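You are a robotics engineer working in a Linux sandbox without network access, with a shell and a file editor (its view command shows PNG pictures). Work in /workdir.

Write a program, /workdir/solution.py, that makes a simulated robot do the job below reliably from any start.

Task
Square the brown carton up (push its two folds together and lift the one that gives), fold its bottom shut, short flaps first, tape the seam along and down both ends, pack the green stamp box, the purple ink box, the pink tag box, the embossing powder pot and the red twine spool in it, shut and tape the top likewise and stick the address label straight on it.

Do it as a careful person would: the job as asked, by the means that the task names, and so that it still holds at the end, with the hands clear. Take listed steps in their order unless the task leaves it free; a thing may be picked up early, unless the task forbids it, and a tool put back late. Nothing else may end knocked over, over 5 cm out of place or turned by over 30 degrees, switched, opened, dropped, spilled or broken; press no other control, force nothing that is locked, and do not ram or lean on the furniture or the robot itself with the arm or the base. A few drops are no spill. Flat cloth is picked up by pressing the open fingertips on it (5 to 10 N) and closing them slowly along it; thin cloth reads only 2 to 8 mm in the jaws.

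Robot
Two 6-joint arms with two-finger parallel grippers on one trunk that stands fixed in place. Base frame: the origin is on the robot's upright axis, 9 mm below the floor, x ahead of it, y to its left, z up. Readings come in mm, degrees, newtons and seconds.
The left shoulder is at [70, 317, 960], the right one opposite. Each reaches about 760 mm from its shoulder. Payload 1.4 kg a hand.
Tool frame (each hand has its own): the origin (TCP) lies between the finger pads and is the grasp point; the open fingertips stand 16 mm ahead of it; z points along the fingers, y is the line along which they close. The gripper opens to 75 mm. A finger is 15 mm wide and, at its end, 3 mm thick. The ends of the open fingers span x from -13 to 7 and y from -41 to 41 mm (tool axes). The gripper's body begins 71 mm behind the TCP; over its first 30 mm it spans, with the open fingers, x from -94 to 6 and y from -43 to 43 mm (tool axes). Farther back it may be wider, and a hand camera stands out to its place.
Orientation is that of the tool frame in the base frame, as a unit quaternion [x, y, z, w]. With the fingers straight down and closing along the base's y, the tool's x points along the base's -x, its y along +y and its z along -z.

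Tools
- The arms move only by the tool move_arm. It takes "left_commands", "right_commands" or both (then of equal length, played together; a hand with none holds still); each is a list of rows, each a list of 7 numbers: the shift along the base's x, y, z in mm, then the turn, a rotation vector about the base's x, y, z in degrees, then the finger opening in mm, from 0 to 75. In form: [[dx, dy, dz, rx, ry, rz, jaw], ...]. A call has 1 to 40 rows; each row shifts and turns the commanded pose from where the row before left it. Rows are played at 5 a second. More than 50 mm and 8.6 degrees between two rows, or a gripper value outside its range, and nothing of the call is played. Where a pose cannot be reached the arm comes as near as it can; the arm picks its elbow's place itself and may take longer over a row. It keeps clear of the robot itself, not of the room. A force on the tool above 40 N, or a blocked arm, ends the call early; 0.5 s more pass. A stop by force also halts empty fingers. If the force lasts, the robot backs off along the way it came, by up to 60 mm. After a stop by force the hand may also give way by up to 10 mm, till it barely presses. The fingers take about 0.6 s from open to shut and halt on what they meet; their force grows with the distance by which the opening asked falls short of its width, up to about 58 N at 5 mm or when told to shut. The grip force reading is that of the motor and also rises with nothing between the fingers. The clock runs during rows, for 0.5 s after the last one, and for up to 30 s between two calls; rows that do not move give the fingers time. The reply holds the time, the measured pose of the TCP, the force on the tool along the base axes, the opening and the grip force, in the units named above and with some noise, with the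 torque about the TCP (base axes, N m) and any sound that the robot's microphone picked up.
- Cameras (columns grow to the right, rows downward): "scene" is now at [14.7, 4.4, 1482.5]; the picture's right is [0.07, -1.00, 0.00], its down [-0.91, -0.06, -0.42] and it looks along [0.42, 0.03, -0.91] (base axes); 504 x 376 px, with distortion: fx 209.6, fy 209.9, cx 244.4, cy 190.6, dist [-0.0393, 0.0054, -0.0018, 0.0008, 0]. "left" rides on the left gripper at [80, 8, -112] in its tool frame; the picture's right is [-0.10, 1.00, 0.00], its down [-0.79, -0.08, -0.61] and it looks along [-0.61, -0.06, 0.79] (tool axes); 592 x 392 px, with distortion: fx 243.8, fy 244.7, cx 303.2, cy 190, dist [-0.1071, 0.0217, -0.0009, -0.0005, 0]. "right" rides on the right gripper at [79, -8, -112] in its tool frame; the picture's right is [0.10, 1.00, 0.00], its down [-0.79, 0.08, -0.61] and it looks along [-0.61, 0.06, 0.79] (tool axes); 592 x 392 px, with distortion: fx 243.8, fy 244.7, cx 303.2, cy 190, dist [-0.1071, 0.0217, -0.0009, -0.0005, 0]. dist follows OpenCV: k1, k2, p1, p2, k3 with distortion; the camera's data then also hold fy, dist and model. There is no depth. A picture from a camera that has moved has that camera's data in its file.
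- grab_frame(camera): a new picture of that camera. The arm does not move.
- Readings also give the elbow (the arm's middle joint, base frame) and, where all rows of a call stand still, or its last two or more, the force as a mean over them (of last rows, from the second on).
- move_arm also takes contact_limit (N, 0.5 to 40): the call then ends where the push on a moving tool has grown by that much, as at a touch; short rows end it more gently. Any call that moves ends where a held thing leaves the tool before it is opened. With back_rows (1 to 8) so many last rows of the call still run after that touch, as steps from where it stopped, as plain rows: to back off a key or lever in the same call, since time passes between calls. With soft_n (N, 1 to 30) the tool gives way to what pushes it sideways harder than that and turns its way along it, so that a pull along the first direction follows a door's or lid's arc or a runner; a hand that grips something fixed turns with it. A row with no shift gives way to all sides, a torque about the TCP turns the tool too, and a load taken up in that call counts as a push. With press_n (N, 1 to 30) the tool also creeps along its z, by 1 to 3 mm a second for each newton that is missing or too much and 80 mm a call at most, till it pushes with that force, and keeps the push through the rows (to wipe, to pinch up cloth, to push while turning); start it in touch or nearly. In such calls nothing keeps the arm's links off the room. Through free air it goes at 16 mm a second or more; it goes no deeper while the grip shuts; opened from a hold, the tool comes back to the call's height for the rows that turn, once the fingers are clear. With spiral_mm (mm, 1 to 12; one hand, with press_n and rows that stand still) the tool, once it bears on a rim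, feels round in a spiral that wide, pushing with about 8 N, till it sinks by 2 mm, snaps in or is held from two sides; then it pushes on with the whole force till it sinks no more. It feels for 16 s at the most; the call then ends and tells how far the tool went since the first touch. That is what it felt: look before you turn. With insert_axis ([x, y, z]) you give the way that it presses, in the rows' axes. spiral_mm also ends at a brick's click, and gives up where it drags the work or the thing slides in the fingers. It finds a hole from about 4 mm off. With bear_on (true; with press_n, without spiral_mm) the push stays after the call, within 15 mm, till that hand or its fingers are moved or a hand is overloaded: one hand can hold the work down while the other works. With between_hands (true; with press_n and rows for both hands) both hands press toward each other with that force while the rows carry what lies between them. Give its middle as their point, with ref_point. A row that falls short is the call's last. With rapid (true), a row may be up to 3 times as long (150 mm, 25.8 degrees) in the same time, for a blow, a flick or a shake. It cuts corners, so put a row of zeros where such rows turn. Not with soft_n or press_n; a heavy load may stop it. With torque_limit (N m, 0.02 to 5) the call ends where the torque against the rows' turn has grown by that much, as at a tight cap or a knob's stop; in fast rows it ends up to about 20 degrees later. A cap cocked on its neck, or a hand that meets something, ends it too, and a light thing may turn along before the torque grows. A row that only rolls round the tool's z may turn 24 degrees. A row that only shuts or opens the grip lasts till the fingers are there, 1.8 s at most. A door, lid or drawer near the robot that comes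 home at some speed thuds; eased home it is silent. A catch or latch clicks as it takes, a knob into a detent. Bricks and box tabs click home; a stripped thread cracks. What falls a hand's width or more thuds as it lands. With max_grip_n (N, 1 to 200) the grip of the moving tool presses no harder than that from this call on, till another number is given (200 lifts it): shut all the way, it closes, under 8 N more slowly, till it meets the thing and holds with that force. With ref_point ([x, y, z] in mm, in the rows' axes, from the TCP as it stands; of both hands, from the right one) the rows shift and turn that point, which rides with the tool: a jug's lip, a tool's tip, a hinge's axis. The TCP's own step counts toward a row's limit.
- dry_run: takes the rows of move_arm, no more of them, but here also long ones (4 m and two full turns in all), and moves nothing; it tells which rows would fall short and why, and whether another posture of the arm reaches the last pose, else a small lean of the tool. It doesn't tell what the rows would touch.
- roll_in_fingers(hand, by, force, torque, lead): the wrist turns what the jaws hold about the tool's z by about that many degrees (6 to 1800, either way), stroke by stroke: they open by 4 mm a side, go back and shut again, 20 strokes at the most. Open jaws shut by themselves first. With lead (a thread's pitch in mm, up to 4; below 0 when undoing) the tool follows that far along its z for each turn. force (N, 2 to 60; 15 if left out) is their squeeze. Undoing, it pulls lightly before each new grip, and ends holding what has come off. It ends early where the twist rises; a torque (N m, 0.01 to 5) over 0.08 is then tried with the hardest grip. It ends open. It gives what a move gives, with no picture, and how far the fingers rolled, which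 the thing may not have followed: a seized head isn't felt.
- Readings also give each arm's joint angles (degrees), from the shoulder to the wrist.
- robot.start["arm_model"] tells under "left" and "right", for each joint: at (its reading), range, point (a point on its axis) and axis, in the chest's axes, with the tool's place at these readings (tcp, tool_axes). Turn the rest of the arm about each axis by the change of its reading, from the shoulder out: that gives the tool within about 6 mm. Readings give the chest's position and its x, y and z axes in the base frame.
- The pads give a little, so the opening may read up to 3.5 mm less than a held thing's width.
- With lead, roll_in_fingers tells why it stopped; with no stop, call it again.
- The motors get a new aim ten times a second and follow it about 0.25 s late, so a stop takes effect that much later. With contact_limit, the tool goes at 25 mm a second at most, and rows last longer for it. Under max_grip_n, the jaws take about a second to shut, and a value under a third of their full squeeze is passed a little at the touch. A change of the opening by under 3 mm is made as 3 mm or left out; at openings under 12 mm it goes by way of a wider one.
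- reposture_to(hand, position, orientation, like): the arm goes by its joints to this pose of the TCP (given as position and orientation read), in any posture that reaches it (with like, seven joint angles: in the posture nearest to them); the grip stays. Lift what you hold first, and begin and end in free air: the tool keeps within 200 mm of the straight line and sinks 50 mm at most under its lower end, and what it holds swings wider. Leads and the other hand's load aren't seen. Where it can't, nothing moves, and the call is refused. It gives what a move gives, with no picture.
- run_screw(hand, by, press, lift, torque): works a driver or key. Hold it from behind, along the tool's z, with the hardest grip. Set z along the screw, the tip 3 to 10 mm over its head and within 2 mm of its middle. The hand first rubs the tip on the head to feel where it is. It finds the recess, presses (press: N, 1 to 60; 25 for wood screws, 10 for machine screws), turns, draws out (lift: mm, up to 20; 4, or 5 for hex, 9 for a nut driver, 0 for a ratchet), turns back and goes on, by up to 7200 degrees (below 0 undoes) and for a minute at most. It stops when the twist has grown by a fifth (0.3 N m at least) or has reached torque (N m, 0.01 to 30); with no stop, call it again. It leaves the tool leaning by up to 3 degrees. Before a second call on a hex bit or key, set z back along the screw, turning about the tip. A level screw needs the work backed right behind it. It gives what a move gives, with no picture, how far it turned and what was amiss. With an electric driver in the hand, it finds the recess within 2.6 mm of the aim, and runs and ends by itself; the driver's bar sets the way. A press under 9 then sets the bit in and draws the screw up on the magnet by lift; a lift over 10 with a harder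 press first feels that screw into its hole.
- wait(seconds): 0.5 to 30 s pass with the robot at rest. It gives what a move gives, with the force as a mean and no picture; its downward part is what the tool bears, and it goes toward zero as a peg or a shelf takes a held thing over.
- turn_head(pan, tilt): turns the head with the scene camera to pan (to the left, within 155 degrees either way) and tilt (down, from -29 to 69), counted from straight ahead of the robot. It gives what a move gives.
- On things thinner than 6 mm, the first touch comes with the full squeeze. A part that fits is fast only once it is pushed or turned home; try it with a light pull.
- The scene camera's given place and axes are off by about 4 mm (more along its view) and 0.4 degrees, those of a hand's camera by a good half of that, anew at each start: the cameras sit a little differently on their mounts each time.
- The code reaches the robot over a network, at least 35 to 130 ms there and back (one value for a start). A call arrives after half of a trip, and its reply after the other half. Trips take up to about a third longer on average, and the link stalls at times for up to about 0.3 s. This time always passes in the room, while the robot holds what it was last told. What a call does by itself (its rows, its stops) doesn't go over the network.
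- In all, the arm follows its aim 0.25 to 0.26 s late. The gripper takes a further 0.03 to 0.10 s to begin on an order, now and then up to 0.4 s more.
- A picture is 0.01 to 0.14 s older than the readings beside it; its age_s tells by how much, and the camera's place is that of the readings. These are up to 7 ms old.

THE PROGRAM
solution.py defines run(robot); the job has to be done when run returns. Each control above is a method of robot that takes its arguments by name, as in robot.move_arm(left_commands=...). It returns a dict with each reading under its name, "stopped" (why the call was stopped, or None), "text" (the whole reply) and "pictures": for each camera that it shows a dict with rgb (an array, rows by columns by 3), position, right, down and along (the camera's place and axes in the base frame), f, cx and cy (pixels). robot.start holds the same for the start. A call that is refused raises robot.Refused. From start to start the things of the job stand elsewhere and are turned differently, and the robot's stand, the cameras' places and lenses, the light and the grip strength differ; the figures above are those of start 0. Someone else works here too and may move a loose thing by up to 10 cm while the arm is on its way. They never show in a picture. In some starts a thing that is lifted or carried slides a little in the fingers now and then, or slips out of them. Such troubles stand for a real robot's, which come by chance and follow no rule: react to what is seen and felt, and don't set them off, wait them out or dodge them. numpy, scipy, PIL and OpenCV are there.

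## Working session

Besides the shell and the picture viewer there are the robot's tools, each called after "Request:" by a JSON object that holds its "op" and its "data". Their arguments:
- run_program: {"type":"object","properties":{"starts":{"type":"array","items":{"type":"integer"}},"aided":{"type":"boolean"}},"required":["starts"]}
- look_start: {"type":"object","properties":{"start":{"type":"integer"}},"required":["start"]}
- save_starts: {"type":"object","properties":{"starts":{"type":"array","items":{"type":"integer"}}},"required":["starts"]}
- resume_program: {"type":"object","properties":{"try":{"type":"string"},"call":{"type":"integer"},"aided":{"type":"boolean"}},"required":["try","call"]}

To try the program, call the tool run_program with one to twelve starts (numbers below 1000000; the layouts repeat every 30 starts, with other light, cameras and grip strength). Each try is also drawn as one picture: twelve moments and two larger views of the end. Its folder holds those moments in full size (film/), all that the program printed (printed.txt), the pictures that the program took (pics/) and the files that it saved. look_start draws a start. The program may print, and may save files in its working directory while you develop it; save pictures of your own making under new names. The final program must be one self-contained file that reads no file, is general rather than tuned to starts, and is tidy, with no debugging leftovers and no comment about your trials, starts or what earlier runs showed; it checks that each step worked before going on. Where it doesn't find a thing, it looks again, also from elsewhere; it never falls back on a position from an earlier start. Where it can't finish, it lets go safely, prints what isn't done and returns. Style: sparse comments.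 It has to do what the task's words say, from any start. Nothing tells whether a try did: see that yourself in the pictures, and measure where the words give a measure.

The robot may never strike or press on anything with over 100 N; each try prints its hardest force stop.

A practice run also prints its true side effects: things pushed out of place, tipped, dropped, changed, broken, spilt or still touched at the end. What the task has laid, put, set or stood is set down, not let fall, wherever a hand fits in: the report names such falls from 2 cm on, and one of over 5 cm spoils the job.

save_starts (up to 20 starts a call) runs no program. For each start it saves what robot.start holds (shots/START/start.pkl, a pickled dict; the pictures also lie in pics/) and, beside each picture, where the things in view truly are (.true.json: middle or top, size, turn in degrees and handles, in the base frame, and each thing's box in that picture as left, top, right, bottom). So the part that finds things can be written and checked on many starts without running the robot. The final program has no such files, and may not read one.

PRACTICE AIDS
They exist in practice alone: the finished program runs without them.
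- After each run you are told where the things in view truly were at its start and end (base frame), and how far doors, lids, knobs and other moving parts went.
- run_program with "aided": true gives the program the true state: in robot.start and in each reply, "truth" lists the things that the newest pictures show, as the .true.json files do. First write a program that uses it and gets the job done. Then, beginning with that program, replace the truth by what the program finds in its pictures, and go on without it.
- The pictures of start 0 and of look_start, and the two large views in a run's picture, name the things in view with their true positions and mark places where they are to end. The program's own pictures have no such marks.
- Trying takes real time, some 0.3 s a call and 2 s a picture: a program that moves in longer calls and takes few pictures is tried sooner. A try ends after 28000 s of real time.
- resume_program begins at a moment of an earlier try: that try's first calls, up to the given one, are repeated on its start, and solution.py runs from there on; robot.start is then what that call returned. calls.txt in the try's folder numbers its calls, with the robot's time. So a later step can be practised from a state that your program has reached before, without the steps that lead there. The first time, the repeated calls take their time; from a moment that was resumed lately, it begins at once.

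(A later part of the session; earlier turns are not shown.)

```bash
cd /workdir && cat src/g_bench.py src/f_things.py dev.sh dev/x1.py dev/lg.sh
```

```text
# ---------------------------------------------------------------- the bench

PARKED = 0, -12, 75, 80, 55, 60
SURVEY = [(0, -5, 130, 45, 55, -70), (0, 35, 80, 70, 50, -100), (20, -10, 135, -5, 15, -95), (20, 0, 80, 60, 20, -90),
          (15, 35, 45, 70, -20, -65), (40, 0, 110, 35, -45, -100), (20, 35, 95, 15, -30, -95), (45, 15, 140, -25, -50, -55),
          (20, 10, 95, 50, 0, 0), (0, -20, 115, 65, 0, 0), (0, 25, 50, 80, 40, 20), (35, 10, 60, 75, -10, 40),
          (25, 45, 60, 65, -25, 65), (30, -5, 140, -5, -15, 90), (15, 35, 100, -10, 25, 55), (5, 5, 145, -30, 40, 80),
          (10, 30, 80, 25, 50, 100), (5, -10, 120, 35, 55, 90)]
ROBOT_BODY = [Solid(np.eye(4), (0, 0, 800), (304, 820, 150)), Solid(np.eye(4), (-20, 0, 1200), (130, 130, 800))]
BOXES = {"green": ("green stamp box", (66, 46, 30)), "purple": ("purple ink box", (70, 38, 26)),
         "pink": ("pink tag box", (62, 42, 22))}
FREE_DEPTH = 435


def table_edge(views, z):
    """A frame on the table's front edge, with x pointing into the table."""
    lines = grid(np.arange(170, 440, 4), np.arange(-25, 25.1, 0.5))
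    s, c = sincos(lines[:, 1:])
    along, score = np.arange(-280, 420, 20), 0
    for view in views:
        def plain(depth):
            points = np.stack([lines[:, :1] + depth * c - along * s, depth * s + along * c, 0 * along * c + z], -1)
            return lookup(image, view.project(points))

        colours = view.colours
        image = np.float32(np.where(view.clear, colours.light - colours.strength, np.nan))
        inside = plain(5)
        score += np.nan_to_num(np.clip(inside - plain(-5) - abs(inside - plain(16)), 0, 0.25)).mean(1)
    x, yaw = lines[score.argmax()]
    return frame(x, 0, z, yaw)


class Bench(Bot):
    """The robot with what it knows of the table and the things on it."""

    def __init__(self, robot):
        super().__init__(robot)
        self.things, self.fixed, self.top = [], ROBOT_BODY, Solid(np.eye(4), (700, 0, 720), (1000, 2000, 200))

    def look(self, *cameras):
        names = [getattr(camera, "name", camera) for camera in cameras or ("scene", *self.arms)]
        return [View(self, name, self.call("grab_frame", camera=name)["pictures"][name]) for name in names]

    def obstacles(self, *ignored):
        return self.fixed + [solid for thing in self.things if thing not in ignored for solid in thing.bulk]

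    def reach(self, goals, jaw=None):
        if not any(self.travel(goals, self.obstacles() + [self.top], jaw) for _ in range(2)):
            raise Failed("the arm was stopped on its way")

    def reach_both(self, goal_of, jaw=0):
        self.reach({arm: goal_of(arm) for arm in self.arms}, jaw)

    def park(self, *arms):
        self.reach({arm: arm.kin.fk(arm.mirrored(PARKED)) for arm in arms or self.arms})

    def find(self, thing, *cameras, **options):
        """Finds a thing again; if it isn't seen near its place, with the arms out of the way and the head turned."""
        if thing.fit(self.look(*cameras), **options):
            return
        self.both(lambda arm: [shifted(arm.goal, 70 * Z)], speed=20)
        self.park()
        for pan in 0, 25, -25:
            self.call("turn_head", pan=pan, tilt=55)
            views = self.look()
            self.call("turn_head", pan=0, tilt=55)
            if thing.fit(views, 200, 180):
                return
        raise Failed(f"the {thing.name} is not to be seen")

    def approach(self, thing, hover, *cameras, jaw=0):
        """Brings the hands near a thing, and follows it if it turns out to lie elsewhere."""
        for _ in range(4):
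            before = thing.frame
            self.reach(hover(), jaw)
            self.find(thing, *cameras)
            if norm((thing.frame - before)[:2, 3]) < 12 and norm(turn_between(before, thing.frame)) < 6:
                return
        raise Failed(f"the {thing.name} does not stay in place")

    def depth(self, points):
        return apply(inv(self.edge), points[..., :3])[..., 0]

    def survey(self):
        self.call("turn_head", pan=0, tilt=55)
        views = []
        for posture in SURVEY:
            self.reach_both(lambda arm: arm.kin.fk(arm.mirrored(posture)))
            views += self.look(*self.arms)
        self.park()
        views += self.look()
        calibrate(self, views)
        for arm in self.arms:
            arm.goal = arm.pose
            arm.track = arm.kin.solve(arm.goal)[0]
        self.take_stock(views)

    def take_stock(self, views):
        def best_for(thing, count):
            corners = np.vstack([solid.corners for solid in thing.solids])
            return sorted(views, key=lambda v: v.sees(corners) @ ((corners - v.eye)[:, 2] / norm(corners - v.eye) ** 2))[:count]

        def discover(thing, first, reach):
            if not thing.fit(first, reach, 180) and not thing.fit(best_for(thing, 6), reach + 80, 180):
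                raise Failed(f"the {thing.name} is not to be seen")
            self.things.append(thing)
            return thing

        def measure(thing):
            thing.values = refine(best_for(thing, 8), thing.shape, thing.values, thing.spread + (0, 0, 8, 0), 5)

        scene = [view for view in views if not view.arm]
        self.carton = flat = discover(Thing("carton", flat_shape, (460, 80, 740, -90), 14), scene, 300)
        measure(flat)
        if slit_darkness(best_for(flat, 8), flat.frame, 30) > slit_darkness(best_for(flat, 8), flat.frame, -30):
            flat.values[3] += 180
        measure(flat)
        x, y, self.table = flat.values[:3]
        self.gun = discover(Thing("tape gun", gun_shape, (x - 80, y - 300, self.table + 29, 0), 10), scene, 220)
        self.label = discover(Thing("address label", label_shape, (x + 40, y - 460, self.table + 76, 0), 10), scene, 220)
        self.tray = discover(Thing("tray", tray_shape, (x, y + 350, self.table, 0), 12), scene, 240)
        on_tray, close = self.tray.values + (0, 0, 6, 0), scene + best_for(self.tray, 3)
        self.boxes = [discover(Thing(name, partial(box_shape, size, colour), on_tray, 6), close, 150)
                      for colour, (name, size) in BOXES.items()]
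        self.drums = [discover(Thing("embossing powder pot", pot_shape, on_tray, 5, 0), close, 150),
                      discover(Thing("red twine spool", spool_shape, on_tray, 5, 0, 0.15), close, 150)]
        for thing in self.gun, self.label:
            measure(thing)
        self.fence(table_edge(scene + best_for(flat, 3), self.table))

    def fence(self, edge):
        """Keeps the arms off the table, its far part and whatever lies beyond the label feeder."""
        self.edge, side = edge, apply(inv(edge), self.label.values[:3])[1] - 160
        self.top = Solid(edge, (500, 0, -100), (1000, 3000, 200))
        self.fixed = ROBOT_BODY + [Solid(edge @ pose(FREE_DEPTH * X, rot(Y, 12)), (100, 0, 150), (200, 3000, 400)),
                                   Solid(edge, (0, side - 100, 0), (3000, 200, 3000))]


# ---------------------------------------------------------------- the things

BOARD, FLAP, HALF_LENGTH, HALF_WIDTH, HALF_HEIGHT = 3.2, 76, 106.6, 76.6, 50.5


def flat_shape(T):
    """The flat carton about its middle on the table; the fold that gives is at +x."""
    lift = rot(Y, -2)
    panels = (T @ pose((-75, 0, 1.6)), 210), (T @ pose((105, 0, 4.2), lift), 150), \
             (T @ pose((-105, 0, 7.5), lift), 150), (T @ pose((75, 0, 10.1)), 210)
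    return [Solid(P, (0, 0, 0), size) for P, length in panels
            for size in ((length, 101, BOARD), (length - 4, 253 if length > 200 else 246, BOARD))]


def slit_darkness(views, T, x):
    points = apply(T, grid((-110, -90, -70, 70, 90, 110), x + np.arange(-9, 10), [11])[:, (1, 0, 2)]).reshape(6, -1, 3)
    light = np.vstack([lookup(view.colours.light, view.project(points))[view.sees(points).all(1)] for view in views])
    return np.mean(np.median(light, 1) - light.min(1))


def gun_shape(T):
    """About the middle of the handle; x toward the roller, y toward the roll."""
    return [Solid(T, (5, 0, 0), (130, 21, 35), "red"), Solid(T, (129, 26, 0), (110, 110, 48), "amber", DRUM),
            Solid(T, (129, 26, 0), (75, 75, 50), "red", DRUM), Solid(T, (234.5, -32.5, 0), (24, 24, 52), "dark", DRUM),
            Solid(T, (150, -3, -27), (190, 50, 3), None)]


def label_shape(T):
    """About the label's middle; the end that stands over the feeder is at -x."""
    return [Solid(T, (0, 0, 0), (114, 76, 0.4), "white"), Solid(T, (31, 0, -38.5), (108, 116, 75), "dark")]


def tray_shape(T):
    return [Solid(T, (0, 0, 5), (170, 280, 10))]


def box_shape(size, colour, T):
    length, width, height = size
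    return [Solid(T, height / 2 * Z, size, colour + " white"), Solid(T, height * Z, (length, 0.38 * width, 0.3), colour)]


def pot_shape(T):
    return [Solid(T, 14 * Z, (40, 40, 28), None, DRUM), Solid(T, 33 * Z, (41, 41, 10), "dark", DRUM)]


def spool_shape(T):
    return [Solid(T, 20 * Z, (37, 37, 34), "red", DRUM), Solid(T, 38.5 * Z, (40, 40, 3), "brown", DRUM)]


class Carton(Thing):
    """The squared carton. Its x runs along the seam; its upper flaps are those at +x, +y, -x and -y."""

    def __init__(self, place):
        super().__init__("carton", None, (*place, 0, 0, 0, 0, 0), 12, need=0.27)
        self.lying, self.bottom_shut = True, False

    def shape(self, values):
        height = HALF_WIDTH + BOARD / 2 if self.lying else HALF_HEIGHT + (4 if self.bottom_shut else FLAP)
        T, skew = frame(*values[:4]) @ pose(height * Z, rot(X, -90 * self.lying)), rot(Z, values[4])
        flaps, rest = [], []
        for i, angle in enumerate(values[5:]):
            wall = T @ pose(R=rot(Z, 90 * i)) @ (pose(skew @ X * HALF_WIDTH) if i % 2 else pose(X * HALF_LENGTH, skew))
            width, half = (210, HALF_HEIGHT) if i % 2 else (150, HALF_HEIGHT - BOARD)
            size = BOARD, width - 4, FLAP
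            flaps.append(Solid(wall @ pose(half * Z, rot(Y, -angle)), FLAP / 2 * Z, size))
            rest.append(Solid(wall @ pose(-half * Z, rot(Y, 90 * self.bottom_shut)), -FLAP / 2 * Z, size))
            rest.append(Solid(wall, (0, 0, 0), (BOARD, width, 2 * half)))
        return flaps + rest

    @property
    def flaps(self):
        return self.values[5:]

    @property
    def rim(self):
        return self.values[2] + 2 * HALF_HEIGHT + (4 if self.bottom_shut else FLAP)

    @property
    def bulk(self):
        solids = self.solids
        corners = apply(inv(self.frame), np.vstack([solid.corners for solid in solids[4:]]))
        return solids[:4] + [Solid(self.frame, (corners.min(0) + corners.max(0)) / 2, np.ptp(corners, axis=0))]

    def scan_flap(self, views, i):
        def score(angle):
            solids = self.shape(np.where(np.arange(9) == 5 + i, angle, self.values))
            outlines = [Outline(view, solids, 5, only=i) for view in views]
            return sum((o.support(2) - np.where(o.inner, 0.2, 0.35)).sum() for o in outlines) - abs(angle - self.flaps[i]) / 8

        self.flaps[i] = max(np.arange(-70, 96, 5), key=score)

    def fit(self, views, reach=110, turn=40, loose=()):
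        self.spread = np.r_[10, 10, 1, 6, 1.5 if self.bottom_shut else 5, [10 if i in loose else 1.5 for i in range(4)]]
        before = self.values
        if super().fit(views, reach, turn):
            for i in loose:
                self.scan_flap(views, i)
            self.values = refine(views, self.shape, self.values, self.spread, 3)
            self.score = agreement(views, self.solids)
        if self.score <= 0.45:
            self.values = before
        return self.score > 0.45


#!/bin/bash
# dev.sh UNTIL [run step] : builds a development solution.py; with run+step it embeds that state and prints the call to resume from
cd /workdir; R='""'
if [ -n "$2" ]; then R=$(python3 -c "
import base64,zlib;print(repr(base64.b64encode(zlib.compress(open('runs/$2/state$3.pkl','rb').read())).decode()))")
OMP_NUM_THREADS=1 python3 -c "
exec(open('dev/lib.py').read()); print('resume at call',load('runs/$2/state$3.pkl')[1])"; fi
echo "RESUME=$R" > /tmp/res.py; ./build.py /tmp/res.py "UNTIL=$1" dev/hooks.py $EXTRA
def _square(self):
    self.choose_station(); left, right = self.arms
    sets = [(35,0,35,w) for w in (6,8,10,12,14)] + [(25,0,35,10),(45,0,35,10),(35,3,35,10)] + [(45,0,45,w) for w in (4,6,8)] + [(35,0,25,w) for w in (14,17)] + [(45,0,35,8),(25,0,35,8),(45,0,35,12),(25,3,35,10)]
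    for lL, wL, lR, wR in sets:
        self.lay_out()
        lean = {left: lL, right: lR}; w = {left: wL, right: wR}
        self.reach({arm: self.across() @ pose(-30 * X) @ leaning(arm, arm.side * (FOLD + 14), 60, lean[arm]) for arm in self.arms})
        F = self.across() @ pose(-30 * X); F[2, 3] = self.table
        left.jaw, right.jaw = wL, wR
        def at(arm, out, z, f=0, down=0, tilt=0):
            s, c = sincos(lean[arm]); h = w[arm] / 2 + 3
            return F @ leaning(arm, arm.side * (FOLD + h * c + out), z + h * s, lean[arm]), -arm.side * f * (F[:3, 1] - tilt * Z) - down * Z
        self.both(lambda a: [at(a, 7, 12)] * 2, speed=15); self.settle(*self.arms, times=1)
        self.both(lambda a: [at(a, 7, 0, 0, 2.5)] * 2, speed=5)
        z0 = {a: a.tip[2] for a in self.arms}
        self.both(lambda a: [at(a, 0, 0, f, 1.5) for f in (1, 3, 5, 7, 9)], speed=4)
        d0 = norm(left.tip - right.tip); out = ['%.1f,%.1f' % (left.tip[2] - z0[left], right.tip[2] - z0[right])]
        fl = {a: z0[a] - self.table - (w[a] / 2 + 3) * sincos(lean[a])[0] for a in self.arms}
        for f in (9, 12, 15, 18, 21, 24, 27):
            self.move({left: [at(left, 0, fl[left], f, 2.5, .06)], right: [at(right, 0, fl[right] + 22, f, -.5, .06)]}, speed=5)
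            z = right.tip[2] - z0[right]; d = norm(left.tip - right.tip) - d0; out.append('%d:%.0f' % (f, z))
            if d < -14: out.append('SLIP'); break
            if z > 42: break
        self.look('scene'); ang = _D['truth']['brown carton left wall']['now']
        log('set', (lL, wL, lR, wR), vec(*fl.values()), 'w%.1f' % right.width, *out, 'ANG', ang)
        self.move({left: [at(left, 0, fl[left], 5, 2.5), at(left, 0, 0, 3, 2), at(left, 8, 2)], right: [at(right, 0, 20, 5), at(right, 0, 0, 3), at(right, 8, 2)]}, speed=8)
        self.both(lambda a: [at(a, 8, 40)], speed=20)
        if ang > 2.3: self.go(right, F @ leaning(right, -60, 60), (F @ leaning(right, -60, 10), -5 * Z), F @ leaning(right, -60, 10), F @ leaning(right, -60, 60), at(right, 8, 60), speed=20)
        self.find(self.carton, 'scene')
Handling.square = _square
#!/bin/bash
# lg.sh RUN STEP [starts] : compact logs from that step on
cd /workdir; R=$1; S=$2; shift; shift
for d in $( [ $# = 0 ] && ls -d runs/${R}_start* || for n in $@; do echo runs/${R}_start$n; done ); do echo "== ${d##*start}"; sed -n "/STEP $S /,\$p" $d/log.txt | grep -v '^ \|Traceback\|^$\|stops so far' | sed 's/ t[0-9]*  */ /; s/ d \[[^]]*\]//; s/fit carton //; s/np.float64//g; s/ \]/]/g' | cut -c1-${W:-150}; done
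```

```bash
cd /workdir && sed -n 1,123p src/a_base.py | grep -v '^$' ; sed -n '/^class Thing/,$p' src/e_fit.py; cat dev/hooks.py 2>/dev/null | head -90; ls dev exp
```

```text
import itertools
import math
from functools import cached_property, partial
import cv2
import numpy as np
from scipy.linalg import block_diag
from scipy.optimize import least_squares
from scipy.sparse import coo_matrix
from scipy.sparse.csgraph import connected_components
from scipy.spatial.transform import Rotation
X, Y, Z = np.eye(3)
def vec(*v):
    return np.array(v, float)
def unit(v):
    return np.asarray(v, float) / np.linalg.norm(v)
def rot(axis, deg):
    return cv2.Rodrigues(unit(axis) * math.radians(deg))[0]
def from_rotvec(deg):
    return cv2.Rodrigues(np.radians(np.asarray(deg, float)))[0]
def to_rotvec(R):
    return np.degrees(Rotation.from_matrix(R).as_rotvec())
def wrap(deg, period=360.0):
    return (deg + period / 2) % period - period / 2
def pose(p=(0, 0, 0), R=None):
    T = np.eye(4)
    T[:3, 3] = p
    if R is not None:
        T[:3, :3] = R
    return T
def inv(T):
    return pose(-T[:3, :3].T @ T[:3, 3], T[:3, :3].T)
def apply(T, p):
    return np.asarray(p, float) @ T[:3, :3].T + T[:3, 3]
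def carried(T, balls):
    """Balls (centre and radius) as placed by one frame or many."""
    centres = balls[:, :3] @ np.swapaxes(T[..., :3, :3], -1, -2) + T[..., None, :3, 3]
    return np.concatenate([centres, 0 * centres[..., :1] + balls[:, 3:]], -1)
def shifted(T, d):
    return pose(T[:3, 3] + d, T[:3, :3])
def axes(z, x):
    """Tool axes with the fingers along z and the camera's side toward x."""
    z = unit(z)
    y = unit(np.cross(z, x))
    return np.column_stack([np.cross(y, z), y, z])
TIP = vec(0, 0, 16)
DOWN = axes(-Z, -X)
def tip_at(p, R, point=TIP):
    return pose(np.asarray(p, float) - R @ point, R)
def frame(x, y, z, yaw):
    s, c = sincos(yaw)
    entries = np.broadcast_arrays(c, -s, 0, x, s, c, 0, y, 0, 0, 1, z, 0, 0, 0, 1)
    return np.stack(entries, -1).reshape(entries[0].shape + (4, 4))
def turned(T, deg):
    return T @ pose(R=rot(Z, deg))
def azimuth(v):
    return math.degrees(math.atan2(v[1], v[0]))
def heading(T):
    return azimuth(T[:3, 0])
def sincos(deg):
    return np.sin(np.radians(deg)), np.cos(np.radians(deg))
def turn_between(A, B):
    return to_rotvec(B[:3, :3] @ A[:3, :3].T)
def blend(A, B, s, point=TIP):
    R = from_rotvec(s * turn_between(A, B)) @ A[:3, :3]
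    return tip_at((1 - s) * apply(A, point) + s * apply(B, point), R, point)
def norm(v):
    return np.linalg.norm(v, axis=-1)
def dot(a, b):
    return (a * b).sum(-1)
class Failed(Exception):
    pass
class Thing:
    """Something whose place is kept as values (x, y, z, yaw and more) and found again in pictures."""

    def __init__(self, name, parts, values, step, period=180, need=0.4):
        self.name, self.parts, self.values = name, parts, vec(*values)
        self.step, self.period, self.need = step, period, need
        self.spread = vec(10, 10, 2, 6 if period else 0)

    def shape(self, values):
        return self.parts(frame(*values[:4]))

    @property
    def frame(self):
        return frame(*self.values[:4])

    @property
    def solids(self):
        return self.shape(self.values)

    bulk = solids

    def moved(self, x, y, yaw):
        return self.values + np.pad([x, y, 0, yaw], (0, len(self.values) - 4))

    def contrast(self, view, solids, shifts):
        """For each shift, how much more the solids' colours show just inside their silhouette than just outside."""
        outline, shares = Outline(view, solids), []
        for colour in {solid.colour for solid in solids} - {None}:
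            own = np.flatnonzero(np.array([solid.colour == colour for solid in solids])[outline.owner] & ~outline.inner)
            own = own[::1 + len(own) // 60]
            if len(own):
                image = np.where(view.clear, view.colours[colour], np.float32(np.nan))
                inside, outside = (lookup(image, view.project(shifts[:, None] + outline.points[own] + d * outline.outward[own]))
                                   for d in (-0.7 * self.step, 0.7 * self.step))
                shares.append(np.nan_to_num(inside * (1 - 0.7 * outside), nan=0.25).mean(1))
        return np.prod(shares, 0) ** (1 / max(len(shares), 1))

    def candidates(self, views, reach, turn):
        steps = self.step * np.arange(-(reach // self.step), reach // self.step + 1)
        shifts = grid(steps, steps, [0])
        radius = max(norm(solid.corners[:, :2] - self.values[:2]).max() for solid in self.solids)
        turn = min(turn, self.period / 2)
        yaws = np.linspace(-turn, turn, 1 + 2 * math.ceil(turn * radius / (90 * self.step)))
        scores = np.array([sum(self.contrast(view, self.shape(self.moved(0, 0, yaw)), shifts) for view in views) for yaw in yaws])
        for _ in range(3):
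            i, j = np.unravel_index(scores.argmax(), scores.shape)
            yield self.moved(*shifts[j, :2], yaws[i])
            scores[max(i - 1, 0):i + 2, norm(shifts - shifts[j]) < 1.5 * self.step] = -1

    def fit(self, views, reach=110, turn=40):
        """Looks for it near where it was; False, and nothing changed, if the pictures don't show it."""
        fits = [refine(views, self.shape, guess, self.spread, self.step / 2) for guess in self.candidates(views, reach, turn)]
        self.score, best = max((agreement(views, self.shape(values)), i) for i, values in enumerate(fits))
        if self.score > self.need:
            self.values = fits[best]
        return self.score > self.need


# ---- dev hooks (never in the final program)
import pickle, base64, zlib, io, time, traceback
np.set_printoptions(precision=1, suppress=True, linewidth=220)
_D = dict(n=0, t=0, k=0, truth={})
def log(*a):
    s = " ".join(" ".join(str(x).split()) if isinstance(x, np.ndarray) else '%.2f' % x if isinstance(x, float) else str(x) for x in a).replace('[ ', '[').replace('. ', ' ').replace('.]', ']')
    with open("log.txt", "a") as f: f.write('%d t%.0f %s\n' % (_D['n'], _D['t'], s))
class _Spy:
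    def __init__(s, r): s.r = r; s.start = r.start; s.Refused = r.Refused
    def __getattr__(s, name):
        def f(**kw):
            r = getattr(s.r, name)(**kw); _D['n'] += 1; _D['t'] = r.get('time_s', _D['t'])
            for t in r.get('truth') or []: _D['truth'][t['name']] = dict(t, n=_D['n'])
            odd = {k: r[k] for k in r if k not in ('text', 'time_s', 'chest position', 'chest axes', 'head pan, tilt', 'truth', 'pictures', 'taken', 'stops so far') and r[k] is not None and not k.endswith(('_position', '_orientation', '_ft_force', '_wrist_torque', '_width', '_grasp_force', '_joint angles', '_elbow', "tool's z of", 'mean force'))}
            if odd: log('  !!', odd)
            return r
        return f
def _strip(v):
    w = object.__new__(View); w.__dict__ = {k: x for k, x in v.__dict__.items() if k not in ('bot', 'arm', 'colours', 'clear')}; return w
class _P(pickle.Pickler):
    def persistent_id(s, o):
        if isinstance(o, _Spy): return '_robot'
        if (isinstance(o, type) or type(o) is type(log)) and globals().get(o.__name__) is o and o.__module__ == log.__module__: return o.__name__
class _U(pickle.Unpickler):
    def persistent_load(s, name): return globals().get(name)
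def dump(o, fn):
    with open(fn, 'wb') as f: _P(f).dump(o)
def _overlay(v, solids, size=400):
    c = np.vstack([s.corners for s in solids]); p = (c.min(0) + c.max(0)) / 2; r = max(norm(c - p).max(), 60)
    u = v.project(p); s = size / 2.2 / (r * v.K[0, 0] / norm(p - v.eye)); M = np.array([[s, 0, size / 2 - s * u[0]], [0, s, size / 2 - s * u[1]]])
    im = cv2.warpAffine(np.ascontiguousarray(v.rgb[..., ::-1]), M, (size, size), flags=cv2.INTER_CUBIC); o = Outline(v, solids, 4)
    for u, i, s in zip(v.project(o.points) @ M[:, :2].T + M[:, 2], o.inner, o.support() if len(o.points) else []):
        cv2.circle(im, tuple((u * 16).astype(int)), 10, (255, 255, 0) if i else (0, 255, 0) if s > .3 else (0, 0, 255), -1, cv2.LINE_AA, 4)
    return im
def _true(name):
    T = {k: t for k, t in _D['truth'].items() if t['n'] > _D['n'] - 3}
    if name == 'carton':
        t = T.get('brown carton inside')
        return (str(t['top']) + ' %d ' % t['yaw'] if t else '') + ' '.join('%s=%d' % (''.join(w[0] for w in n.split()[2:]).upper()[:2], t['now']) for n, t in sorted(T.items()) if 'now' in t and abs(t['now']) > 1.5 and 'back wall' not in n and 'right wall' not in n)
    return [(t.get('handles', [t['centre']])[0], t['yaw']) for k, t in T.items() if name in k] or ''
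def _watch(cls):
    old = cls.fit
    def fit(self, views, *a, **kw):
        before = self.values.copy(); ok = old(self, views, *a, **kw)
        if type(self).fit is fit:
            log('  fit', self.name, 'ok' if ok else 'NO', float(self.score), self.values, 'd', (self.values - before)[:4], _true(self.name))
            fn = 'f%03d_%s' % (_D['n'], self.name.split()[0])
            cv2.imwrite(fn + '.jpg', np.hstack([_overlay(v, self.solids) for v in views[:3]]))
            dump((self, before, [_strip(v) for v in views[:3]], a, kw), fn + '.pkl')
        return ok
    cls.fit = fit
def run(robot):
    for cls in (Thing, Carton): _watch(cls)
    globals()['_robot'] = spy = _Spy(robot)
    if RESUME:
        job, _D['n'], first = _U(io.BytesIO(zlib.decompress(base64.b64decode(RESUME)))).load()
    else: job, first = Job(spy), 0
    _cal = calibrate
    def cal(bot, views):
        r = _cal(bot, views); dump([_strip(v) for v in views], 'survey.pkl'); log('  cal', bot.left.offset, bot.right.offset); return r
    globals()['calibrate'] = cal
    try:
        for i, (words, step) in enumerate(job.steps() + [('end', lambda: None)]):
            if i < first: continue
            dump((job, _D['n'], i), 'state%d.pkl' % i)
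            if i > UNTIL: break
            log('STEP', i, words); step()
        print('reached', i, _D['n'], _D['t'])
    except Exception as e:
        log('FAILED', traceback.format_exc(-3)); print('FAILED', i, _D['n'], repr(e))
dev:
cache
cal1.py
col.py
collect.py
fake.py
fake_patch.py
fk.sh
fric.py
hooks.py
lg.sh
lib.py
poses.py
survey20.py
t1.py
t10.py
t11.py
t12.py
t13.py
t14.py
t2.py
t3.py
t4.py
t5.py
t6.py
t7.py
t8.py
t9.py
x1.py

exp:
aik.py
ba.py
ba2.py
ba3.py
cals.py
e0.py
e1.py
e10.py
e11.py
e12.py
e13.py
e14.py
e15.py
e16.py
e17.py
e18.py
e19.py
e2.py
e20.py
e21.py
e22.py
e23.py
e24.py
e25.py
e26.py
e27.py
e28.py
e29.py
e3.py
e30.py
e31.py
e32.py
e33.py
e34.py
e35.py
e36.py
e37.py
e38.py
e39.py
e4.py
e5.py
e6.py
e7.py
e8.py
e9.py
gun.py
k.py
k1.py
kp.py
lay.py
lib0.py
ortho.py
outline.py
ov.py
reach2.py
reach3.py
reach4.py
steps.py
tape.py
tape2.py
tr_005_start0.pkl
tr_005_start11.pkl
tr_005_start9.pkl
```

```bash
cd /workdir && cat exp/gun.py exp/tape2.py; sed -n 1,200p exp/e34.py
```

```text
ROLLER = vec(234.5, -32.5, 0)
def gun_at(p, az, phi):
    R = rot(Z, az) @ rot(Y, phi) @ rot(X, 90)
    return pose(np.array(p) - R @ ROLLER, R)
TIP = vec(0, 0, 16)
DOWN = axes(-Z, -X)
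def tip_at(p, R):
    return pose(np.array(p, float) - R @ TIP, R)
def see(b, cam='scene'):
    b.look(cam); b.angles()
def carton(b):
    t = b.truth['brown carton']
    return pose(t['centre'], rot(Z, t['yaw']))
def soft(b, h, T, point=TIP):
    return b.kin[h].nearest(T, point)
def hold_pose(side, P, out=0, off=(0, 0, 0), beta=35, cam=1):
    """In a frame with x ahead, y along the carton's length to the left."""
    n = -side * Y; m = rot(Y, P) @ X; s, c = math.sin(math.radians(beta)), math.cos(math.radians(beta))
    return tip_at(vec(*off) - n * (112 + out), axes(c * n + s * m, cam * (c * m - s * n)))
SIDE = {'left': 1, 'right': -1}
def carry(b, frames, holds, force):
    force = np.broadcast_to(force, len(frames))
    return b.play({h: [(F @ holds[h], TIP, -SIDE[h] * f * F[:3, 1]) for F, f in zip(frames, force)] for h in HANDS})
H = pose((30, 0, -4), rot(Y, -35) @ DOWN); tip = apply(inv(H), ROLLER)
def azim(v): return math.degrees(math.atan2(v[1], v[0]))
def boxframe(b, zr, near):
    see(b); t = b.truth['brown carton inside']
    yaw = near + wrap(t['yaw'] - near, 180); log('   box', t['top'], yaw)
    return pose((t['top'][0] - 2, t['top'][1] - 5, zr), rot(Z, yaw))
def pick_gun(b):
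    b.swing('right', shifted(b.mem['G0'] @ H, 170 * Z), jaw=70); b.look('right')
    g = b.truth['red tape gun']; G0 = pose(vec(*g['handles'][0]) - (2, 6, 0), rot(Z, g['yaw']))
    b.go('right', G0 @ H, speed=15); b.grip('right', 0)
    b.load['right'] = (apply(inv(H), (105, 10, 0)), 4.0)
    b.go('right', shifted(G0 @ H, 250 * Z + 50 * X), speed=20)
def put_gun(b):
    G0 = b.mem['G0']
    b.swing('right', shifted(G0 @ H, 250 * Z + 50 * X)); b.go('right', shifted(G0 @ H, 20 * Z), speed=25); b.go('right', G0 @ H, speed=5)
    b.load['right'] = None; b.go('right', G0 @ H); b.grip('right', 60); b.go('right', shifted(G0 @ H, 200 * Z), speed=25); b.look('scene'); b.tell('gun')
def strip(b, F, u0, hold):
    U = F[:3, 0]; az = azim(U)
    def G(u, z, phi): return gun_at(apply(F, (u, 0, z)), az, phi) @ H
    def held(u, v, z): return soft(b, 'left', tip_at(apply(F, (u, v, z)), level('left', 90 - az, 28)))
    def brace(out, z=-25, v=0): return soft(b, 'left', tip_at(apply(F, (109 + out, v, z)), level('left', 125 - az, 15)))
    def tell(): log('      roller', apply(inv(F) @ b.at('right'), tip))
    if hold:
        b.go('left', held(-65, -30, 3), push=(TIP, -8 * Z))
    else: b.swing('left', held(0, 170, 80))
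    b.go('right', shifted(b.cmd['right'], (1050 - b.cmd['right'][2, 3]) * Z)); b.swing('right', G(u0, 70, 40)); b.go('right', G(u0, 20, 42), speed=15)
    b.go('right', G(u0, 12, 42), speed=4, push=(tip, -7 * Z)); tell()
    if hold: b.go('left', held(-65, -30, 30), held(-65, 150, 40))
    b.go('right', G(-85, 12, 38), speed=8, push=(tip, -7 * Z)); tell()
    b.go('left', brace(40, 30, 120), brace(25)); b.go('left', brace(0), speed=5)
    P = [(u, 12, 38, 0) for u in np.arange(-90, -108, -4)]
    P += [(-108 - 12 * math.sin(a), 12 * math.cos(a), 38 - 5 * a, a) for a in np.radians(np.linspace(0, 90, 7))]
    P += [(-120, z, 30, math.pi / 2) for z in np.linspace(0, -62, 14)]
    def roll(P, f=7): b.play({'right': [(G(u, z, p), tip, f * (math.sin(a) * U - math.cos(a) * Z)) for u, z, p, a in P], 'left': [(brace(0), TIP, -f * math.sin(a) * U) for u, z, p, a in P]}); tell()
    roll(P[:8]); roll(P[8:13]); roll(P[13:])
    roll([(-120, -62, p, math.pi / 2) for p in np.linspace(30, 56, 9)], 5)
    roll([(-124, -62, 56, math.pi / 2)] * 2, 0)
    b.go('right', G(-145, -55, 50), G(-135, 50, 45), speed=15)
    b.go('left', brace(30), brace(40, 100, 120))
def turn(b, F, by, end):
    s = np.sign(by)
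    p, n = (vec(110, 55 * s, -25), -X) if end else (vec(85 * s, -81, -25), Y)
    if (F[:3, :3] @ rot(Z, by / 2) @ p)[1] > 0: F = F @ pose(R=rot(Z, 180))
    def at(a, out, up=0):
        res = []
        for h in HANDS:
            A = F @ pose(R=rot(Z, a + (180 if h == 'left' else 0))); q = apply(A, p - out * n + up * Z)
            rad = azim(q - b.kin[h].base); rel = -SIDE[h] * wrap(azim(A[:3, :3] @ n) - rad + SIDE[h] * 60) + 60
            res.append(soft(b, h, tip_at(q, level(h, -SIDE[h] * rad + np.interp(rel, (-40, 60, 160), (10, 35, 68)), 25))))
        return res
    b.both(*at(0, 40, 90), jaws={'left': 0, 'right': 0}, quiet=True); b.both(*at(0, 22), speed=25, quiet=True); b.both(*at(0, 0), speed=8, quiet=True)
    P = [at(a, 0) for a in np.linspace(0, by, 2 + int(abs(by) / 4))]
    b.play({h: [p[i] for p in P] for i, h in enumerate(HANDS)}); see(b)
    b.both(*at(by, 22), speed=8, quiet=True); b.both(*at(by, 40, 90), speed=25, quiet=True)
def view(b, h, target, az, el, dist):
    d = rot(Z, az) @ rot(Y, el) @ X
    R = rot(Z, az) @ rot(Y, el - 70) @ DOWN
    return soft(b, h, pose(target - dist * d - R @ vec(80, 8, -112), R), vec(80, 8, -112))
def true_gun(b):
    g = b.truth['red tape gun']; h = vec(*g['handles'][0]); c = vec(*g['centre'])
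    G = b.at('right') @ inv(H)
    def res(p):
        T = pose(p[:3], from_rotvec(p[3:]) @ G[:3, :3])
        return np.r_[p[:3] - h, apply(T, (93.3, 17.3, 0)) - c, wrap(azim(T[:3, 0]) - g['yaw']), math.degrees(math.acos(T[2, 2])) - g['tilt']]
    p = least_squares(res, np.r_[h, 0, 0, 0]).x
    return pose(p[:3], from_rotvec(p[3:]) @ G[:3, :3])
def true_roller(b):
    b.look('scene'); t = b.truth['brown carton inside']; T = true_gun(b)
    D = inv(b.at('right') @ inv(H)) @ T
    log('      TRUE roller', apply(inv(pose(vec(*t['top']) + 8 * Z, rot(Z, 30 + wrap(t['yaw'] - 30, 180)))) @ T, ROLLER), 'box', t['top'], t['yaw'], 'gun off', D[:3, 3], to_rotvec(D[:3, :3]))
FAKE = False
def slide2(b, A, B, half, z, force=5):
    """A, B: frames whose y axis joins the hands."""
    def at(F, out, up=0):
        res = []
        for h in HANDS:
            q = apply(F, (0, SIDE[h] * (half + 2 + out), z + up)); rad = -SIDE[h] * azim(q - b.kin[h].base)
            n = 90 - SIDE[h] * azim(F[:3, 0])
            res.append(soft(b, h, tip_at(q, level(h, rad + np.interp(n - rad, (-10, 55, 125), (12, 32, 68)), 14))))
        return res
    def sq(Ff): b.play({h: [(at(F, 0)[i], TIP, -SIDE[h] * f * F[:3, 1]) for F, f in Ff] for i, h in enumerate(HANDS)})
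    b.both(*at(A, 50, 80), jaws={'left': 0, 'right': 0}, quiet=True); b.both(*at(A, 20), speed=20, quiet=True); b.both(*at(A, 0), speed=5, quiet=True)
    sq([(A, f) for f in np.linspace(0, force, 4)] + [(F, force) for F in b.line(shifted(A, 3 * Z), shifted(B, 3 * Z), 10, 3.2)] + [(B, f) for f in np.linspace(force, 0, 4)])
    b.both(*at(B, 30), speed=10, quiet=True); b.both(*at(B, 50, 80), quiet=True)
def spin(b, F, by, end, to=(470, 0), z=-30):
    A = F @ pose(R=rot(Z, -90 if end else 0)); A = A if A[0, 0] > 0 else A @ pose(R=rot(Z, 180))
    B = pose((*to, F[2, 3]), rot(Z, by) @ A[:3, :3])
    slide2(b, A, B, 108 if end else 78.5, z)
    G = pose(B[:3, 3], rot(Z, by) @ F[:3, :3])
    return G if b.robot.__class__.__name__ == 'R' else boxframe(b, F[2, 3], azim(G[:3, 0]))
def wall(b, F):
    U = F[:3, 0]; az = azim(U)
    def G(u, z, phi, v=0): return gun_at(apply(F, (u, v, z)), az, phi) @ H
    def brace(out, z=-25, v=0): return soft(b, 'left', tip_at(apply(F, (109 + out, v, z)), level('left', 125 - az, 15)))
    def roll(P): b.play({'right': [(G(-120, z, p), tip, f * U) for z, p, f in P], 'left': [(brace(0), TIP, -f * U) for z, p, f in P]}, quiet=True); log('   wall', P[-1])
    b.both(brace(4), G(-128, -25, 30), speed=10, quiet=True)
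    roll([(-25, 30, f) for f in (0, 0, 2, 4, 7, 7)]); true_roller(b)
    roll([(z, 30, 7) for z in np.linspace(-25, -8, 6)])
    for z0 in (-8, -32, -44, -56): roll([(z, 30, 7) for z in np.arange(z0, min(z0 - 12, -32), -4) - 4])
    true_roller(b)
    roll([(-68, p, 5) for p in np.linspace(30, 56, 9)] + [(-68, 56, 2), (-68, 56, 0)])
    b.go('right', G(-145, -60, 50), G(-135, 50, 45), speed=15, quiet=True)
    b.go('left', brace(30), brace(40, 100, 120), quiet=True)
def top(b, F, u0):
    U = F[:3, 0]; az = azim(U)
    def G(u, z, phi, v=0): return gun_at(apply(F, (u, v, z)), az, phi) @ H
    def brace(out, z=-25, v=0): return soft(b, 'left', tip_at(apply(F, (109 + out, v, z)), level('left', 125 - az, 15)))
    b.swing('left', brace(40, 60, 150)); b.go('left', brace(25), quiet=True)
    b.go('right', shifted(b.cmd['right'], (1050 - b.cmd['right'][2, 3]) * Z), quiet=True); b.swing('right', G(u0, 60, 40)); b.go('right', G(u0, 20, 42), speed=15, quiet=True)
    b.go('right', G(u0, 12, 42), G(-100, 12, 38), speed=6, push=(tip, -8 * Z), quiet=True); true_roller(b)
    b.go('right', G(-100, 22, 38), G(-135, 15, 35), speed=10, quiet=True)
def roll2(b, A, grip, edge, back, force=5, stops=(35, 60, 90)):
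    def at(p, out): return [soft(b, h, A @ tip_at(vec(p[0], SIDE[h] * (110 + out), p[2]), level(h, 66, 14))) for h in HANDS]
    def P(a): return vec(edge - back * min(1, a / 35), 0, 0) + rot(Y, a) @ vec(grip[0] - edge, 0, grip[1])
    def sq(af): b.play({h: [(at(P(a), 0)[i], TIP, -SIDE[h] * f * A[:3, 1]) for a, f in af] for i, h in enumerate(HANDS)})
    b.both(*at(P(0) + 30 * Z, 40), jaws={'left': 0, 'right': 0}, quiet=True); b.both(*at(P(0), 15), speed=20, quiet=True)
    b.both(*at(P(0), 0), speed=5, quiet=True)
    sq([(0, f) for f in np.linspace(0, force, 4)]); a0 = 0
    for a in stops:
        sq([(x, force) for x in np.linspace(a0, a, 2 + (a - a0) // (2 if a <= 35 else 4))]); see(b); a0 = a
    sq([(90, f) for f in np.linspace(force, 0, 4)])
    b.both(*at(P(90), 40), speed=10, quiet=True); see(b)
def run(robot):
    b = Bot(robot, 9); _p = b.play; b.play = lambda *a, **k: _p(*a, **dict(k, quiet=True))
    F = pose((436, 3, 917), rot(Z, 31))
    wall(b, F); put_gun(b); F = boxframe(b, 917, 30)
    F = spin(b, F, -62 - azim(F[:3, 0]), False); F = spin(b, F, -152 - azim(F[:3, 0]), True) @ pose(R=rot(Z, 180))
    if robot.__class__.__name__ == 'R': b.truth['red tape gun'] = dict(handles=[[298, -286, 770]], yaw=-11, n=0)
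    pick_gun(b); top(b, F, -50); wall(b, F); put_gun(b)
    if robot.__class__.__name__ != 'R': F = boxframe(b, 917, 30)
    F = spin(b, F, 90 - azim(F[:3, 0]), True)
```

```bash
cd /workdir; (OMP_NUM_THREADS=1 python3 dev/t12.py 0 6 9 10 11 13 14 15 24 > /tmp/t12.log 2>&1 &)
```

```text
le over-bend alone (press 5-10 N radially); ~3.6 N tangential.
```

```bash
cd /workdir
grep -n "def square" -A42 exp/steps.py | cut -c1-220; cat dev/fk.sh; cat dev/fake_patch.py | cut -c1-200
```

```text
#!/bin/bash
cd /workdir; export OMP_NUM_THREADS=1; U=$1; shift; L=${@:-$(seq 0 29)}
echo $L | xargs -n 3 -P 2 python3 dev/fake.py $U 2>&1
EXPECTED=[('l turn','raise_fold'),('turn','approach'),('turn','drag')]
def patch(job,r):
    d=job.drag
    def drag(p): INFO.append('drag%d,%d,%d'%(*(p[-1]-p[0])[:2,3],heading(p[-1])-heading(p[0]))); d(p)
    job.drag=drag
    f=job.pinch_folds
    def pinch(F,h): INFO.append('flat%d,%d,%d s%d'%(*F[:2,3],heading(F),job.slide_at(F))); return f(F,h)
    job.pinch_folds=pinch
```

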